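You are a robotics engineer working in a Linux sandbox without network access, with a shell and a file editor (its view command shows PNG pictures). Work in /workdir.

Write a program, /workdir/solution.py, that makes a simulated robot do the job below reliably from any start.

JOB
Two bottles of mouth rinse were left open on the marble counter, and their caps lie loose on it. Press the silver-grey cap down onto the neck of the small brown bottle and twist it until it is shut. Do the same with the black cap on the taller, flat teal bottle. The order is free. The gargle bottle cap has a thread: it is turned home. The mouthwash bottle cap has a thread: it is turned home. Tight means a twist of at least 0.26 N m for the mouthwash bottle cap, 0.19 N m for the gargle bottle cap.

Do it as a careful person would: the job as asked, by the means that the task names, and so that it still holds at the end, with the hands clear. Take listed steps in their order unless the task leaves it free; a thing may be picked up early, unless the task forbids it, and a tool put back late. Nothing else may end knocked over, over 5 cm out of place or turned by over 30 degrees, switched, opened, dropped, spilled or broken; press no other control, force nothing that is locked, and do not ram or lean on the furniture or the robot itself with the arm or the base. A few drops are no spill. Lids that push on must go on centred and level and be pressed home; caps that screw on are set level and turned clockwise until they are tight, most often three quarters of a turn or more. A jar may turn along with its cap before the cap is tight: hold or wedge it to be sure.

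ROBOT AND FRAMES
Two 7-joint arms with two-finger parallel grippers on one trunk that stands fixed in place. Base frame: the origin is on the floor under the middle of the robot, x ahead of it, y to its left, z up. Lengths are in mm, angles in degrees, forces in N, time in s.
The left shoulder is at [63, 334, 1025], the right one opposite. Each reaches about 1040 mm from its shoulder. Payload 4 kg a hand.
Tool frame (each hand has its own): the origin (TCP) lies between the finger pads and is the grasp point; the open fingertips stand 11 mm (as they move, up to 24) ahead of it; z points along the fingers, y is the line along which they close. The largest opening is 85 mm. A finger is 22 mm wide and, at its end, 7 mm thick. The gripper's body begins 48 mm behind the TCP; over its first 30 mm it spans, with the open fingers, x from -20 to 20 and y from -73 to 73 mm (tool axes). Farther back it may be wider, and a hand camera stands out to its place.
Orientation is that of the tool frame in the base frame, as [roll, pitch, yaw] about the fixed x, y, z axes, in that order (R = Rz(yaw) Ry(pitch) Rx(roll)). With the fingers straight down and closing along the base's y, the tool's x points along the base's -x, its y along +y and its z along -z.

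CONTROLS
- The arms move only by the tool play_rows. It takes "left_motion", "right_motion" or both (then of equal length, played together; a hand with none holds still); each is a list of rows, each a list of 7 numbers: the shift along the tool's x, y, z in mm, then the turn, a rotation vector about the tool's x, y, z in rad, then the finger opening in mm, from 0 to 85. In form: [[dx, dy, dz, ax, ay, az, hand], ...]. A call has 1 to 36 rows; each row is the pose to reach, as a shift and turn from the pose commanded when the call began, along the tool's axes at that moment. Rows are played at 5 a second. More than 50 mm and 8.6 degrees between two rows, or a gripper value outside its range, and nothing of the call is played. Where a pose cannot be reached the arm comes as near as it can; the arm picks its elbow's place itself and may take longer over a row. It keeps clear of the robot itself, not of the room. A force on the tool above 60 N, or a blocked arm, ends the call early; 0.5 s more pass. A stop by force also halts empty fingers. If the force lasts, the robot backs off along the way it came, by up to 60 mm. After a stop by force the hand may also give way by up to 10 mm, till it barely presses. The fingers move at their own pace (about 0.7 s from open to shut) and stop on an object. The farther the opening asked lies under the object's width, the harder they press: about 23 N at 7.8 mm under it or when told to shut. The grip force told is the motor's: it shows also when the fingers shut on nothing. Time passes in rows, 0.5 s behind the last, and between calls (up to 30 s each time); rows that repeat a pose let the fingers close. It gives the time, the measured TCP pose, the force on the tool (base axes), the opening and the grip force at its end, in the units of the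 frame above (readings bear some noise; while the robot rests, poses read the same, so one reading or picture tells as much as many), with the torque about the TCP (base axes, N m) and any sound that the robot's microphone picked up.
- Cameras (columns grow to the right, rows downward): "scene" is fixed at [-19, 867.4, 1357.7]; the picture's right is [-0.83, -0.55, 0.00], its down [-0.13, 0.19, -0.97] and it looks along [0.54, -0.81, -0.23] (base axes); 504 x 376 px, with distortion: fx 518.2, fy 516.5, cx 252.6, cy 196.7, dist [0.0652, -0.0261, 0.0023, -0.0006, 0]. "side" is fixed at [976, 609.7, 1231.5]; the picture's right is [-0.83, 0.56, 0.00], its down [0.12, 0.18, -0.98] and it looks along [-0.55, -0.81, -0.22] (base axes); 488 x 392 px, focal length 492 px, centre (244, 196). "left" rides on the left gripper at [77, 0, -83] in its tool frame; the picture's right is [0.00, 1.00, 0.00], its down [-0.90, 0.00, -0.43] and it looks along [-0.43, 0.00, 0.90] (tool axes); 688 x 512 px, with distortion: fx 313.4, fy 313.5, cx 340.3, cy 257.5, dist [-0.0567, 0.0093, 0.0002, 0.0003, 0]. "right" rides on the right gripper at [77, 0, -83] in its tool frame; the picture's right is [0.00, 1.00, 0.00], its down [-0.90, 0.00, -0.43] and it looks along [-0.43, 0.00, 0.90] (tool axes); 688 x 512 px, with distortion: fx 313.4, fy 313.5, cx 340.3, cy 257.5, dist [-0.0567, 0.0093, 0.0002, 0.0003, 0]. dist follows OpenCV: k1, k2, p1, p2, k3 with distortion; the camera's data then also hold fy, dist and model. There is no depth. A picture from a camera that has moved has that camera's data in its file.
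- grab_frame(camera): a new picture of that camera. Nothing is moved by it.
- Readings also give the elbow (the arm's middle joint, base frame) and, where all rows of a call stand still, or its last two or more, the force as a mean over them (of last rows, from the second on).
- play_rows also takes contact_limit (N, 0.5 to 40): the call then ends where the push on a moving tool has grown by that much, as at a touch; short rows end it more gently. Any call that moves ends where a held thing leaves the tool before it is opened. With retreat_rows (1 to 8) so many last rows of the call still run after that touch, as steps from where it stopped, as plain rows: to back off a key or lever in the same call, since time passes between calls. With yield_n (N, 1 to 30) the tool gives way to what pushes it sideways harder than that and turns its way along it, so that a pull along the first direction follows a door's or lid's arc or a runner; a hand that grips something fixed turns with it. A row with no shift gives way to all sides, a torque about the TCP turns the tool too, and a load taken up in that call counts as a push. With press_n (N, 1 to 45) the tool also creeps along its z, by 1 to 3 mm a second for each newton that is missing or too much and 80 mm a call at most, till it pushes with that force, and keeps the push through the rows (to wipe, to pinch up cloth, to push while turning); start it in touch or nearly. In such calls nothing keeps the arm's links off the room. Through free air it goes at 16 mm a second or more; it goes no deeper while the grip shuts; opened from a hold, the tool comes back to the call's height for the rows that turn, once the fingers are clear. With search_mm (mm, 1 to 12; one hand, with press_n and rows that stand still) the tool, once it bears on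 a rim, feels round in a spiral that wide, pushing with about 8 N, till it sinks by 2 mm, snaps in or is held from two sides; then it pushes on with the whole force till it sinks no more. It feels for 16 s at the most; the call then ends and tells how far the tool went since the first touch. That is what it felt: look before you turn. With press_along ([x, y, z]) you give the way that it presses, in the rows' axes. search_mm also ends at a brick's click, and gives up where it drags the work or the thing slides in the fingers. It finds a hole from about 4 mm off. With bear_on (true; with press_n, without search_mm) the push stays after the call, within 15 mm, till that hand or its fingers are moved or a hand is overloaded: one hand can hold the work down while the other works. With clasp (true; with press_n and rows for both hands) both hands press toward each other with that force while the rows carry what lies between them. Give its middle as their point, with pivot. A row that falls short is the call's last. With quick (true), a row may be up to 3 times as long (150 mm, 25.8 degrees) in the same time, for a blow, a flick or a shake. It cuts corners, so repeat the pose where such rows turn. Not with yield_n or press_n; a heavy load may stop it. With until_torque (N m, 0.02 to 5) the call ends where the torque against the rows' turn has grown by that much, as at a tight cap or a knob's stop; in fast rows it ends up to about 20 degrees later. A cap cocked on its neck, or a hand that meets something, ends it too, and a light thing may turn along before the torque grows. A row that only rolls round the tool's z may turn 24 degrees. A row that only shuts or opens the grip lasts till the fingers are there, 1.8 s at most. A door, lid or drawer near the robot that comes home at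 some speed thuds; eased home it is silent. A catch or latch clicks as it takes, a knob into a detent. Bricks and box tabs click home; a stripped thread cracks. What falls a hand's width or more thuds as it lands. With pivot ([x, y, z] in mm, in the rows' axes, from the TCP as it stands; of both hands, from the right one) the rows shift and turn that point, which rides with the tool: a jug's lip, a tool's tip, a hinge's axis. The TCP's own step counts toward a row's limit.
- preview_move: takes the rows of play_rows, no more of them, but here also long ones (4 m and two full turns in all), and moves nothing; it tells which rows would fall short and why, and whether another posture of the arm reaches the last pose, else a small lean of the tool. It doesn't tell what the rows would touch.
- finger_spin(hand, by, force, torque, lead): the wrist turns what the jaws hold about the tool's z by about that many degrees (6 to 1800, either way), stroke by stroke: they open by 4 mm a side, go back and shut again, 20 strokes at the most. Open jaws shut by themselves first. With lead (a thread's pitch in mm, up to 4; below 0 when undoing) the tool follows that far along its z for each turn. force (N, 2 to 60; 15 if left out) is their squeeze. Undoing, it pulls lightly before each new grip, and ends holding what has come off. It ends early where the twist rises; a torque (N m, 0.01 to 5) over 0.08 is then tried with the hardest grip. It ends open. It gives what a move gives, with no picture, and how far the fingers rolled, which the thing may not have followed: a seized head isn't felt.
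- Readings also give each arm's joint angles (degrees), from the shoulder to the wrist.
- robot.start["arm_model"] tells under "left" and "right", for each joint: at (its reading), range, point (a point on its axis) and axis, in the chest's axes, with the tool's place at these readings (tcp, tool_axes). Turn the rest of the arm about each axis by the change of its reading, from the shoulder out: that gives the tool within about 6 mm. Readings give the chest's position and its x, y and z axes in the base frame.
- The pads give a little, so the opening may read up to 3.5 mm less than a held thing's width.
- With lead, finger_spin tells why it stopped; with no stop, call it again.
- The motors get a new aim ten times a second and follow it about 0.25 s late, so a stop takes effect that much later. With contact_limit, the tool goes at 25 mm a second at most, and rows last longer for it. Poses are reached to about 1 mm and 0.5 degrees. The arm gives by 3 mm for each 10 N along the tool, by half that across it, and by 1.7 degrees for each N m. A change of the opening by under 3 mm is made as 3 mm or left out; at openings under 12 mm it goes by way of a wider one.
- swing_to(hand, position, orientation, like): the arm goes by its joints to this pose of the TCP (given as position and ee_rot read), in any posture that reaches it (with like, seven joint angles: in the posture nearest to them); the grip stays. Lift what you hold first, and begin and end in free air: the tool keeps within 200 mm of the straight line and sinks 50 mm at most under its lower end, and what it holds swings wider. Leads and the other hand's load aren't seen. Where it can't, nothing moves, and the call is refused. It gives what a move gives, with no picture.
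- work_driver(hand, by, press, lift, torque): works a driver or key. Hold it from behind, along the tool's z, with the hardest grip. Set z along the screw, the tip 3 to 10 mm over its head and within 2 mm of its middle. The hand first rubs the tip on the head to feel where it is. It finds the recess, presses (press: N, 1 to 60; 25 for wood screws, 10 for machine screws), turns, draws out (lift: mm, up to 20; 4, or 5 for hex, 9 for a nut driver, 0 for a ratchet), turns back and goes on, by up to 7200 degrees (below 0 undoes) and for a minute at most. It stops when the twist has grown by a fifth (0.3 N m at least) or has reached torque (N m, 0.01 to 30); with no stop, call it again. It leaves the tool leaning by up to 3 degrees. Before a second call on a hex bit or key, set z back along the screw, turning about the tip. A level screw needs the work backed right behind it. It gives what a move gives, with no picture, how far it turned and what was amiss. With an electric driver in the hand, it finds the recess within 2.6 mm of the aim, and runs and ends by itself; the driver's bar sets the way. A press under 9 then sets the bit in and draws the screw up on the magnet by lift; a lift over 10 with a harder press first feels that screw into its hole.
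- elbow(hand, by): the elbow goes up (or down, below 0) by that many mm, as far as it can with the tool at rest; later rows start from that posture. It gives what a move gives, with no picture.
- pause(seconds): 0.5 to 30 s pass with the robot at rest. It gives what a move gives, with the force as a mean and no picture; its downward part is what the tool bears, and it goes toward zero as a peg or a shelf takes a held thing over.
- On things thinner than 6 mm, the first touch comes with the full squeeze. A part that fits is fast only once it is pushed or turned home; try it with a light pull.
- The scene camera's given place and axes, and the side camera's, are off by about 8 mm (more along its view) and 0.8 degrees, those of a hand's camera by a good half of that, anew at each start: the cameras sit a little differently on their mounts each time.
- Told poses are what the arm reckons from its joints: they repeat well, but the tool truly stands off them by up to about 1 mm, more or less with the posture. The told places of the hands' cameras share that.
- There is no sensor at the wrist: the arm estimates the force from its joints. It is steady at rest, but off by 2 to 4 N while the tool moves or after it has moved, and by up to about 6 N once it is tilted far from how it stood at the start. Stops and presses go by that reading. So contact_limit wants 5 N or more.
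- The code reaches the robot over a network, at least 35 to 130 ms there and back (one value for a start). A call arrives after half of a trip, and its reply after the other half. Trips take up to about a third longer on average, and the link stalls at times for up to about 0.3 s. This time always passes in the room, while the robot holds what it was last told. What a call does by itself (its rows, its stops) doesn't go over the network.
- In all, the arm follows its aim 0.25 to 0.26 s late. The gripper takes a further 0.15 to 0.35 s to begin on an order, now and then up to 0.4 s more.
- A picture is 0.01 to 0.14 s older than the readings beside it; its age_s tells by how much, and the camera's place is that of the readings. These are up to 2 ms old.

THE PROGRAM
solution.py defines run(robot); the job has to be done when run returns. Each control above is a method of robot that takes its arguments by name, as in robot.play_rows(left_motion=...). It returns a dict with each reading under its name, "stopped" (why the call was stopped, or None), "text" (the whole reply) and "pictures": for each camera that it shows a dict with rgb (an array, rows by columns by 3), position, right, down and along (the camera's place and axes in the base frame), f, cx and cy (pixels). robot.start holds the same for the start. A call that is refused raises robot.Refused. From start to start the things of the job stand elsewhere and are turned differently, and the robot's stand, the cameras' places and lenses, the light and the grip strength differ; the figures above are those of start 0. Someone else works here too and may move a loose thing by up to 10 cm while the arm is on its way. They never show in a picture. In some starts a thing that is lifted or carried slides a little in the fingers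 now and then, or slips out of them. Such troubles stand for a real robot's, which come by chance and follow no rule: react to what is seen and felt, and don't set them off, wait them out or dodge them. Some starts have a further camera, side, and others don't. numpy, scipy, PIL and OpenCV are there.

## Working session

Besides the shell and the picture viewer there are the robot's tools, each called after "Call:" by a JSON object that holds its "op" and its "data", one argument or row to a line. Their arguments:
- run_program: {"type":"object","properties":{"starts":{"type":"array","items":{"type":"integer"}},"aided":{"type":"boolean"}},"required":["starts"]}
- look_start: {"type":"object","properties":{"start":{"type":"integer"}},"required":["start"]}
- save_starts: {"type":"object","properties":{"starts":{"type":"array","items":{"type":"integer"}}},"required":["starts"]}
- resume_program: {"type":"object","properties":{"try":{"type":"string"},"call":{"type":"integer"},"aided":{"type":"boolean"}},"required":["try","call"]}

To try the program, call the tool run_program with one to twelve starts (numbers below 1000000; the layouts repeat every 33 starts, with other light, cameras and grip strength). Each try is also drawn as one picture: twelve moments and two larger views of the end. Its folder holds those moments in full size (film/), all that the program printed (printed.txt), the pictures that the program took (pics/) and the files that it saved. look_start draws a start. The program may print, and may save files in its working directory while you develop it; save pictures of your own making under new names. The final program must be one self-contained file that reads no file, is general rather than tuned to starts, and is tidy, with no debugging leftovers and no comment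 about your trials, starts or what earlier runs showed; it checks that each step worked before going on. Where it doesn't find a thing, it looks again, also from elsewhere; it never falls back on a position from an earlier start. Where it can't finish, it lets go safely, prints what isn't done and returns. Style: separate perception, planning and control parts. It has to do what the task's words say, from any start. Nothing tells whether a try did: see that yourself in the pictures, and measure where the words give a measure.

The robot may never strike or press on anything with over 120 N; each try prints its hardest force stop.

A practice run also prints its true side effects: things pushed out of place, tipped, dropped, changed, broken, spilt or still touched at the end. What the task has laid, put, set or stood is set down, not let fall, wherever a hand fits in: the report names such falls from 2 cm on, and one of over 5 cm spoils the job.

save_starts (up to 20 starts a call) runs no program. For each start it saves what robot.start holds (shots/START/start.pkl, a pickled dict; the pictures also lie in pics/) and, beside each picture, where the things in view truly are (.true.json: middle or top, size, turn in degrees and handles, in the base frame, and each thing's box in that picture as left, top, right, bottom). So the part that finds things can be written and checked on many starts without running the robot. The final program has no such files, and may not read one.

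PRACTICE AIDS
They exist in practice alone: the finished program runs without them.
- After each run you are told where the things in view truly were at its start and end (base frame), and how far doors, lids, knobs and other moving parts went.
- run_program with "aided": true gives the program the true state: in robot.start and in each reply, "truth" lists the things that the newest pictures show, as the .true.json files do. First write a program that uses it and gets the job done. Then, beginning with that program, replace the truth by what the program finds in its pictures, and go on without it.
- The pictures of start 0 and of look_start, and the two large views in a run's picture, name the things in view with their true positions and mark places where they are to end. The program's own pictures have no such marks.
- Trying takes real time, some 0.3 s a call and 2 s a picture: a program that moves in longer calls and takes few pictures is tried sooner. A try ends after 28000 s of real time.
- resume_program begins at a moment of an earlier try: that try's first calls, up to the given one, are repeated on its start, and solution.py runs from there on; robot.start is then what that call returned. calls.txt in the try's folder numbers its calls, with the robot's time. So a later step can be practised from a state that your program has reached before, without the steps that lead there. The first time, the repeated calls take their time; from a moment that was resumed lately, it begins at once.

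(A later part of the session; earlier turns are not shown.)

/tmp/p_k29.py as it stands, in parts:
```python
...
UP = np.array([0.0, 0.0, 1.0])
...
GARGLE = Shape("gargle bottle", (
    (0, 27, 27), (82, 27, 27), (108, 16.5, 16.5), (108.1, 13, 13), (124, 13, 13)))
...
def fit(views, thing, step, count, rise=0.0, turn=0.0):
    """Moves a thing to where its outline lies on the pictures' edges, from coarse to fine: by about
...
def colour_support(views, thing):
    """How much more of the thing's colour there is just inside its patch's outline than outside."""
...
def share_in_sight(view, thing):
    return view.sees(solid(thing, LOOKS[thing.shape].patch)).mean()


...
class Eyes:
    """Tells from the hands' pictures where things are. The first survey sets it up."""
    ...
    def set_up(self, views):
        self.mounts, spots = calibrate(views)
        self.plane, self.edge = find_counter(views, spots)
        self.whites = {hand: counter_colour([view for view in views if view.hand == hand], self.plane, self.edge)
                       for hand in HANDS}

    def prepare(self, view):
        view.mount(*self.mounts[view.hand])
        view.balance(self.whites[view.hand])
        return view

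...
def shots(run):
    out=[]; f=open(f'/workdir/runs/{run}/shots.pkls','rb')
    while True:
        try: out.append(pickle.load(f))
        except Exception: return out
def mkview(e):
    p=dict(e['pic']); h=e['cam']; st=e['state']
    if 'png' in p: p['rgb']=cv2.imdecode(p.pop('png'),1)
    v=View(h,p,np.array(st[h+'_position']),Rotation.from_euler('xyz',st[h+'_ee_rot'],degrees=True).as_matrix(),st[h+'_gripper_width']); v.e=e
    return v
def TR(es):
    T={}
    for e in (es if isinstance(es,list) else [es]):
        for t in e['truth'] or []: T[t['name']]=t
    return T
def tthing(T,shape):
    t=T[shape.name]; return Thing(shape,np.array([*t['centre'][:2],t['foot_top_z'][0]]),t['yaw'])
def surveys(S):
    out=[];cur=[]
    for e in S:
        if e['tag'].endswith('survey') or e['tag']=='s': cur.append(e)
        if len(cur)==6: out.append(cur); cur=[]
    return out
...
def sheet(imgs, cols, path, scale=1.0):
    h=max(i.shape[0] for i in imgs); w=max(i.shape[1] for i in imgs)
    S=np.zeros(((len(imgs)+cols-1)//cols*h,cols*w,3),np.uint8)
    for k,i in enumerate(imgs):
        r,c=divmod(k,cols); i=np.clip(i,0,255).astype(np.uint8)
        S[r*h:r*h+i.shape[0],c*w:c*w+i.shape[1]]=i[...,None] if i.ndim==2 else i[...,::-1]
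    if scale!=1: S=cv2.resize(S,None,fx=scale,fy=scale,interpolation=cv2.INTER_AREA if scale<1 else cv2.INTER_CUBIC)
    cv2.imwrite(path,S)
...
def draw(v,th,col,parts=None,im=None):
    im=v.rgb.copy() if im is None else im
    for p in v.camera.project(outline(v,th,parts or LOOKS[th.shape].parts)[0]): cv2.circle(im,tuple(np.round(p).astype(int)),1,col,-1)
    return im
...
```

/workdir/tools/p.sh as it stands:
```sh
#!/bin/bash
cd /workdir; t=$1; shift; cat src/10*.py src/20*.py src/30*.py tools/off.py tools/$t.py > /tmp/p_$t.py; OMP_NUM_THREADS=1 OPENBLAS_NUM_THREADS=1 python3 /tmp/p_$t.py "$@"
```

```bash
cd /workdir && sleep 200; cat /tmp/k29c.txt | tr '\n' ';'; grep -n '>>>\|world' runs/034_start116/log.txt | cut -c1-200; n=$(grep -n "shut to 46" runs/034_start116/log.txt | cut -d: -f1); sed -n "$((n-22)),$((n+3))p" runs/034_start116/log.txt | cut -c1-250 | sed -e 's/m\[7.*//'
```

```text
030_start66 4;030_start69 2;030_start71 3;030_start73 2;030_start76 4;030_start78 4;030_start80 2;030_start82 7;030_start83 2;030_start85 3;033_start101 4;033_start102 2;033_start107 3;033_start110 3;033_start113 3;033_start115 4;034_start103 2;034_start104 4;034_start109 2;034_start114 4;034_start116 4;034_start117 2;034_start118 3;034_start135 11;034_start146 2;034_start99 2;17:    world 852.4 620.0 g[808.2  64.1]0 gC[709.2 118.8]0 m[ 767.5 -138.6]-38 mC[ 699.8 -218.2]0
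38:>>> the gargle bottle isn't where it was; letting go and looking again
59:    world 852.4 620.0 g[858.5 149. ]0 gC[709.5 118.8]0 m[ 767.7 -138.8]-38 mC[ 700.  -218.5]0
83:>>> the gargle bottle isn't where it was; letting go and looking again
105:    world 852.4 620.0 g[858.  148.9]0 gC[709.5 118.8]0 m[ 767.6 -138.8]-38 mC[ 700.  -218.5]0
144:    world 852.4 620.0 g[857.6 149. ]0 gC[709.2 118.8]0 m[ 767.5 -138.8]-38 mC[661.2  -1.2]0
257:>>> the mouthwash bottle cap is tight: it has borne a twist of 0.48 N m
307:    world 849.4 620.0 g[857.8 148.8]0 gC[709.2 118.8]0 m+[ 769.5 -140.5]-38
313:>>> the gargle bottle isn't where it was; letting go and looking again
333:    world 849.4 620.0 g[858.7 148.8]0 gC[709.2 119. ]0 m+[ 769.8 -140.2]-38
437:    world 849.4 620.0 g[742.8   1.9]23 gC[709.2 119. ]0 m+[ 770.  -140.5]-38
502:    world 849.8 620.0 g[777.2  -3. ]37 gC[709.5 119. ]0 m+[ 769.8 -140.6]-38
542:    world 849.8 620.0 g[777.1  -3.2]37 gC[682.5 210.2]-0 m+[ 769.8 -140.6]-38
660:>>> the gargle bottle cap is tight: it has borne a twist of 0.41 N m
674:>>> the fingers shut to 46 mm, which isn't the gargle bottle; letting go and looking again
696:    world 850.5 620.0 g+[680.  119.8]62 m+[ 769.5 -140.2]-38
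770:    world 850.5 620.0 g+[858.  120.5]18 m+[ 769.2 -140.5]-38
730 1216s screw_home/stroke/roll l  p [678.8 118.5 986.3] F [ 0.5  1.1 -0.7] Mz 0.26 -0.42 oy -71.2 w 33.3 j [ 20  54   8  32  -7  95 -29] 
731 1216s screw_home/stroke/roll l  p [678.8 118.6 986.3] F [ 1.   1.6 -0.2] Mz 0.27 -0.43 oy -71.2 w 33.3 j [ 20  54   8  31  -6  95 -28] 
732 1217s screw_home/stroke/roll l  p [678.6 118.6 986.3] F [ 1.5  0.2 -0.4] Mz 0.22 -0.34 oy -71.1 w 33.3 j [ 20  54   7  32  -6  94 -27] 
733 1218s screw_home/stroke/roll l  p [678.7 118.6 986.3] F [ 2.1  0.6 -1.2] Mz 0.27 -0.4 oy -71.2 w 33.3 j [ 20  54   7  32  -6  95 -26] 
734 1219s screw_home/stroke/roll l  p [678.7 118.6 986.3] F [ 1.  -0.3 -1.5] Mz 0.25 -0.37 oy -71.2 w 33.3 j [ 20  54   7  31  -6  95 -24] 
735 1219s screw_home/stroke/roll l  p [678.8 118.5 986.2] F [ 0.6  1.2 -1.5] Mz 0.28 -0.32 oy -71.3 w 33.3 j [ 20  54   7  32  -6  95 -23] 
736 1221s set_fingers l  p [678.6 118.5 986.3] F [ 0.1  2.5 -0.8] Mz -0.05 -0.02 oy -70.7 w 62.2 j [ 20  54   7  32  -6  95 -22] 
737 1222s  l  p [ 678.6  119.3 1008.5] F [ 1.   1.5 -0.7] Mz -0.16 0.02 oy -70.7 w 62.2 j [ 20  55   7  26  -6  99 -23] 
>>> the gargle bottle cap is tight: it has borne a twist of 0.41 N m
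738 1223s withdraw/set_fingers l  p [ 678.7  118.7 1008.3] F [-0.4  0.9 -0.3] Mz -0.19 -0.01 oy -70.7 w 62.2 j [ 20  55   7  26  -6  99 -23] 
739 1226s withdraw l  p [ 499.4  319.7 1180.2] F [ 1.3  0.3 -1.4] Mz 0.04 0.06 oy -70.6 w 62.2 j [ 20 -11  14 104   8  46  -8] 
740 1228s withdraw/swing l  p [ 439.5  470.2 1200.1] F [ 0.9  0.3 -1.7] Mz 0.05 0.01 oy -70.6 w 62.2 j [-19 -15   1 104   0  51   1] 
741 1229s withdraw/set_fingers l  p [ 440.4  470.1 1199.8] F [ 0.5  0.2 -1.1] Mz 0.05 0.0 oy -70.7 w 84.7 j [-19 -15   1 104   0  51   1] 
742 1230s bring/carry/haul r {'contact_limit': 10.0} p [670.1 116.9 920.7] F [-2.   1.4 -2.2] Mz -0.6 0.03 oy -70.1 w 52.5 j [ 53  56  10 101 -32 -55   5] 
744 bring/carry/haul PIC right g[680,119,917]y157t0 
745 1234s bring/carry/haul/set_down r {'contact_limit': 10.0} p [670.6 117.4 907.6] F [-0.6  0.6 -1.6] Mz -0.14 0.04 oy -70.1 w 52.5 j [ 53  57  10 101 -32 -56   4] 
746 1235s bring/carry/haul/set_down/set_fingers r  p [670.6 117.4 907.9] F [-0.3  0.9 -0.1] Mz -0.23 0.04 oy -70.1 w 63.6 j [ 53  57  10 101 -32 -56   4] 
747 1236s bring/carry/haul/set_down r  p [669.6 117.  907. ] F [-1.1  0.6 -1.6] Mz -0.43 0.05 oy -70.1 w 63.6 j [ 54  57  10 101 -32 -56   5] 
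749 bring/carry/haul/take_anew/aim PIC right g[680,119,904]y157t0 
    track gargle bottle moved [-21.   -6.2   1.2] 0.0 err [-22.2  -5.5   0.5] e 0.35 c 0.32
750 1239s bring/carry/haul/take_anew/close_on r  p [648.3 110.8 908.5] F [-2.2 -0.9 -0.5] Mz -0.23 0.04 oy -70.1 w 63.6 j [ 55  56  10 105 -33 -59   4] 
751 1241s bring/carry/haul/take_anew/close_on/grip/set_fingers r  p [648.4 110.4 907.8] F [-2.1 -0.7 -0.8] Mz -0.14 0.04 oy -70.1 w 46.6 j [ 55  56  10 105 -33 -59   3] 
>>> the fingers shut to 46 mm, which isn't the gargle bottle; letting go and looking again
753 1244s let_go/withdraw/set_fingers r  p [648.4 110.5 907.9] F [-2.  -0.5 -1. ] Mz -0.14 0.04 oy -70.1 w 85.1 j [ 55  56  10 105 -33 -59   3] 
754 1247s let_go/withdraw r  p [569.4  83.3 933.1] F [-2.6  0.9 -2. ] Mz -0.5 0.08 oy -70.1 w 85.1 j [ 60  50   8 119 -37 -67   2] 
755 1249s let_go/withdraw r  p [ 570.1   81.9 1140.4] F [-3.8  0.3 -0.9] Mz -0.45 -0.02 oy -70.1 w 85.1 j [ 64  22  13 113 -51 -41  30] 
```

```bash
cd /workdir && for a in "116 83" "116 313" "109 0" "104 0"; do set -- $a; f=runs/034_start$1/log.txt; if [ $2 = 0 ]; then ns=$(grep -n "isn't where" $f | cut -d: -f1); else ns=$2; fi; for n in $ns; do echo "-- $1 $n"; sed -n "$((n-6)),$((n))p" $f | cut -c1-150 | sed -e 's/m\[7.*//' -e 's/ F \[.*//' ; done; done; for s in 99 103 104 109 114 116 117 118 135 146; do echo -n "$s: hauls $(grep -c 'haul PIC' runs/034_start$s/log.txt) regrips: "; grep -A0 'haul/set_down [lr] .*contact' runs/034_start$s/log.txt | awk '{printf "%s%s ", $1, (/stopped/?"S":"-")}'; echo; done
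```

```text
-- 116 83
86 185s shift/take l {'contact_limit': 14.0} p [826.3 156.  972.9]
88 shift/take/aim PIC left g[860,149,904]y104t0 
    track gargle bottle moved [0.2 0.5 0. ] 0.0 err [ 0.4 -0.2  2.4] e 0.47 c 0.25
89 189s shift/take l {'contact_limit': 14.0} p [852.1 151.  933.3]
91 shift/take/aim PIC left g[860,149,904]y104t0 
    track gargle bottle None
>>> the gargle bottle isn't where it was; letting go and looking again
-- 116 313
    world 849.4 620.0 g[857.8 148.8]0 gC[709.2 118.8]0 m+[ 769.5 -140.5]-38
346 620s shift/take/approach/swing l  p [ 499.9  321.  1180.3]
347 621s shift/take/approach/set_fingers l  p [ 499.8  319.8 1180.5]
348 625s shift/take/approach l  p [ 809.5  180.6 1141.1]
350 shift/take/approach PIC left g[860,149,904]y104t0 
    track gargle bottle None
>>> the gargle bottle isn't where it was; letting go and looking again
-- 109 44
43 99s hold_at_station/take/approach r {'contact_limit': 14.0} p [676.8  94.6 931.4]
45 hold_at_station/take/aim PIC right g[767,98,904]y168t0 
    track gargle bottle moved [-0.4 -0.4  0. ] 0.0 err [ 0.8 -0.9 -1. ] e 0.50 c 0.50
46 103s hold_at_station/take r {'contact_limit': 14.0} p [718.4  95.9 918.7]
48 hold_at_station/take/aim PIC right g[749,162,904]y171t0 
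    track gargle bottle None
>>> the gargle bottle isn't where it was; letting go and looking again
-- 109 77
    track gargle bottle moved [-1.1  0.7  0. ] 0.0 err [-0.1 -0.2 -1. ] e 0.50 c 0.34
82 shift/take/aim PIC left g[749,162,904]y171t0 
    track gargle bottle moved [-1.  1.  0.] 0.0 err [ 0.   0.2 -1. ] e 0.52 c 0.32
83 186s shift/take l {'contact_limit': 14.0} p [731.1 133.1 969.8]
85 shift/take/aim PIC left g[749,162,904]y171t0 
    track gargle bottle None
>>> the gargle bottle isn't where it was; letting go and looking again
-- 104 159
169 bring/carry/haul PIC right g[761,98,904]y2t0 m[816,-85,945]y151t0 gC[761,98,969]y-18t0 mC[700,-170,860]y180t0
170 250s bring/carry/haul/set_down r {'contact_limit': 10.0} p [761.   97.  922.7]
171 252s bring/carry/haul/set_down/set_fingers r  p [760.9  96.8 922.5]
172 253s bring/carry/haul/set_down r  p [760.1  97.5 906.6]
174 bring/carry/haul/take_anew/aim PIC right g[762,98,904]y2t0 m[816,-85,945]y151t0 gC[762,98,968]y-18t0 mC[700,-170,860]y180t0
    track gargle bottle None
>>> the gargle bottle isn't where it was; letting go and looking again
99: hauls 42 regrips: 301S --- 320S --- 496S --- 507S --- 527S --- 538S 
103: hauls 33 regrips: 56S --- 377S --- 397S 
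104: hauls 28 regrips: 150- --- 170S 
109: hauls 22 regrips: 214- --- 380S --- 400S 
114: hauls 26 regrips: 105S --- 209S --- 295S --- 389S --- 406S --- 417S 
116: hauls 43 regrips: 197S --- 303S --- 413- --- 423- --- 433- --- 443S --- 457S --- 530S --- 745- --- 814S 
117: hauls 38 regrips: 185- --- 261- 
118: hauls 30 regrips: 156- --- 173S --- 383S 
135: hauls 42 regrips: 56S --- 66S 
146: hauls 12 regrips: 
```

```bash
cd /workdir && cat > tools/k35.py <<'E'
ims=[]
for run,n,cap in eval(sys.argv[1]):
    S=shots(run); E=Eyes(); E.set_up([mkview(e) for e in surveys(S)[0]])
    e=next(e for e in S if e['n']==n); v=E.prepare(mkview(e)); th=replace(tthing(TR(e),GARGLE),capped=cap)
    print(run,n,'plane',E.plane,'share',share_in_sight(v,th))
    for z in (0,E.plane-850):
      for step,count in ((4.0,5),(1.6,12),(1.3,3)):
        s,sc=fit([v],replace(th,foot=th.foot+z*UP),step,count,4.0 if 'aim' in e['tag'] else 0,turn=10.0); print('  ',round(z,1),step,s.foot-th.foot,round(sc,2),round(colour_support([v],s),2))
    ims.append(draw(v,th,(0,255,0)))
sheet(ims,2,'/tmp/a.png',1.0)
E
tools/p.sh k35 "[('034_start116',91,False),('034_start116',350,False),('034_start109',85,False),('034_start116',749,True)]"; grep -B1 -A6 "^413 \|^423 " runs/034_start116/log.txt | cut -c1-170 | sed -e 's/m\[7.*//'; grep -B2 -A6 "^261 " runs/034_start117/log.txt | cut -c1-190
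```

```text
034_start116 91 plane 852.3626962193302 share 1.0
   0 4.0 [ 0.75 -0.75  2.25] 0.5 0.09
   0 1.6 [ 0.8 -0.8  2.2] 0.5 0.09
   0 1.3 [ 0.65 -0.81  2.28] 0.5 0.08
   2.4 4.0 [ 0.75 -0.75  2.36] 0.5 0.09
   2.4 1.6 [ 0.8  -0.8   2.36] 0.5 0.09
   2.4 1.3 [ 0.65 -0.81  2.2 ] 0.5 0.08
034_start116 350 plane 852.3626962193302 share 1.0
   0 4.0 [ 1.25 -1.25  0.  ] 0.46 0.1
   0 1.6 [ 1.4 -1.4  0. ] 0.46 0.1
   0 1.3 [ 1.3  -1.46  0.  ] 0.46 0.1
   2.4 4.0 [ 0.5  -1.25  2.36] 0.46 0.1
   2.4 1.6 [ 0.6  -1.4   2.36] 0.46 0.09
   2.4 1.3 [ 0.49 -1.3   2.36] 0.46 0.1
034_start109 85 plane 849.0059598519388 share 1.0
   0 4.0 [0.5  0.25 0.5 ] 0.47 -0.0
   0 1.6 [0.6 0.2 0.4] 0.47 0.0
   0 1.3 [0.49 0.32 0.32] 0.47 -0.0
   -1.0 4.0 [0.5  0.25 0.51] 0.47 -0.0
   -1.0 1.6 [0.6  0.2  0.41] 0.47 0.0
   -1.0 1.3 [0.49 0.32 0.31] 0.47 -0.0
034_start116 749 plane 852.3626962193302 share 0.9555555555555556
   0 4.0 [-0.5  1.  -0.5] 0.56 0.3
   0 1.6 [-0.6  1.  -0.4] 0.56 0.3
   0 1.3 [ 0.    1.14 -0.49] 0.55 0.31
   2.4 4.0 [-0.75  1.   -0.39] 0.56 0.3
   2.4 1.6 [-4.   -0.4   0.36] 0.46 0.33
   2.4 1.3 [-0.49  1.14 -0.4 ] 0.56 0.3
412 shift/bring/carry/haul PIC left g[827,94,918]y107t0 
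413 716s shift/bring/carry/haul/set_down l {'contact_limit': 10.0} p [817.7  93.8 933.1] F [-0.4  0.8 -2.7] Mz -0.07 0.23 oy -110.1 w 54.0 j [ 17  50  -5  60  16  36 -20]
414 717s shift/bring/carry/haul/set_down/set_fingers l  p [817.8  93.8 933.4] F [-0.6  0.1  0. ] Mz -0.01 0.26 oy -110.1 w 62.9 j [ 17  50  -5  60  16  36 -20] 
415 718s shift/bring/carry/haul/set_down l  p [817.7  93.8 933. ] F [-0.6  0.1  0.1] Mz -0.02 0.22 oy -110.1 w 62.9 j [ 17  50  -5  60  16  36 -20] 
417 shift/bring/carry/haul/take_anew/aim PIC left g[827,94,904]y107t0 
    track gargle bottle moved [ 0.6  0.4 -0.8] 0.0 err [ 0.3 -1.3  1.4] e 0.40 c 0.26
418 721s shift/bring/carry/haul/take_anew/close_on/grip/set_fingers l  p [817.4  94.3 932.9] F [-0.6  0.6 -1.3] Mz -0.09 0.23 oy -110.1 w 54.0 j [ 17  50  -5  60  16  36 
419 722s shift/bring/carry/haul l  p [817.5  94.5 947.3] F [-1.3  0.  -2.8] Mz -0.11 0.21 oy -110.1 w 54.0 j [ 17  50  -5  59  16  38 -20] 
--
422 shift/bring/carry/haul PIC left g[811,75,919]y111t0 
423 727s shift/bring/carry/haul/set_down l {'contact_limit': 10.0} p [801.7  75.2 933. ] F [-0.2  0.3 -3.5] Mz 0.01 0.22 oy -110.1 w 54.0 j [ 22  49  -1  62  17  36 -28] 
424 729s shift/bring/carry/haul/set_down/set_fingers l  p [801.7  75.1 933.3] F [-0.6  1.5 -0.9] Mz -0.14 0.28 oy -110.1 w 62.9 j [ 22  49  -1  62  17  36 -28] 
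425 730s shift/bring/carry/haul/set_down l  p [801.7  75.1 933. ] F [ 0.6  1.1 -1.6] Mz -0.18 0.29 oy -110.1 w 62.9 j [ 23  49   0  62  17  36 -28] 
427 shift/bring/carry/haul/take_anew/aim PIC left g[812,75,904]y111t0 
    track gargle bottle moved [ 1.2 -0.2 -0.5] 0.0 err [-0.2 -1.3  1.7] e 0.35 c 0.23
428 733s shift/bring/carry/haul/take_anew/close_on/grip/set_fingers l  p [801.6  74.7 933.2] F [ 0.8  0.8 -1.8] Mz -0.16 0.23 oy -110.1 w 54.0 j [ 23  49   0  62  17  36 
429 734s shift/bring/carry/haul l  p [800.9  74.6 947.2] F [ 1.5  1.3 -3.5] Mz -0.26 0.27 oy -110.1 w 54.0 j [ 23  49   0  61  17  38 -28] 
258 436s shift/bring/carry/haul l {'contact_limit': 10.0} p [ 744.6  -35.6 1012.7] F [ 1.6  4.4 -5.3] Mz -0.31 -0.21 oy -109.7 w 45.9 j [  5  45 -19  76 -59  27  89] 
260 shift/bring/carry/haul PIC left g[679,50,904]y-78t0 m[755,-50,959]y138t1 gC[679,50,968]y-72t0 mC[650,-170,860]y180t0
261 440s shift/bring/carry/haul/set_down l {'contact_limit': 10.0} p [745.  -36.  998.8] F [ 0.7  3.2 -5.3] Mz -0.15 -0.24 oy -109.7 w 45.9 j [  4  46 -21  77 -60  25  93] 
262 441s shift/bring/carry/haul/set_down/set_fingers l  p [745.1 -36.  999.2] F [ 0.4  4.  -1.7] Mz -0.21 -0.24 oy -109.7 w 51.2 j [  4  46 -21  77 -60  25  93] 
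263 442s shift/bring/carry/haul/set_down l  p [744.  -35.7 997.7] F [ 0.7  3.4 -1.7] Mz -0.16 -0.21 oy -109.7 w 51.2 j [  4  46 -20  77 -60  26  92] 
265 shift/bring/carry/haul/take_anew/aim PIC left g[679,50,904]y-78t0 m[756,-49,945]y138t0 gC[679,50,968]y-72t0 mC[650,-170,860]y180t0
    track mouthwash bottle moved [ 3.4 -2.2 -0.4] 13.6 err [-0.6 -0.3 -0.4] e 0.60 c 0.76
266 449s shift/bring/carry/haul/take_anew/close_on l  p [744.1 -40.8 997.5] F [-0.1  3.8 -1. ] Mz -0.24 -0.28 oy -109.7 w 51.2 j [  5  44 -28  84 -69   4  94] 
267 450s shift/bring/carry/haul/take_anew/close_on/grip/set_fingers l  p [745.2 -40.6 996.9] F [ 1.3  4.  -1.3] Mz -0.32 -0.16 oy -109.7 w 41.9 j [  6  44 -27  84 -69   5  94] 
```

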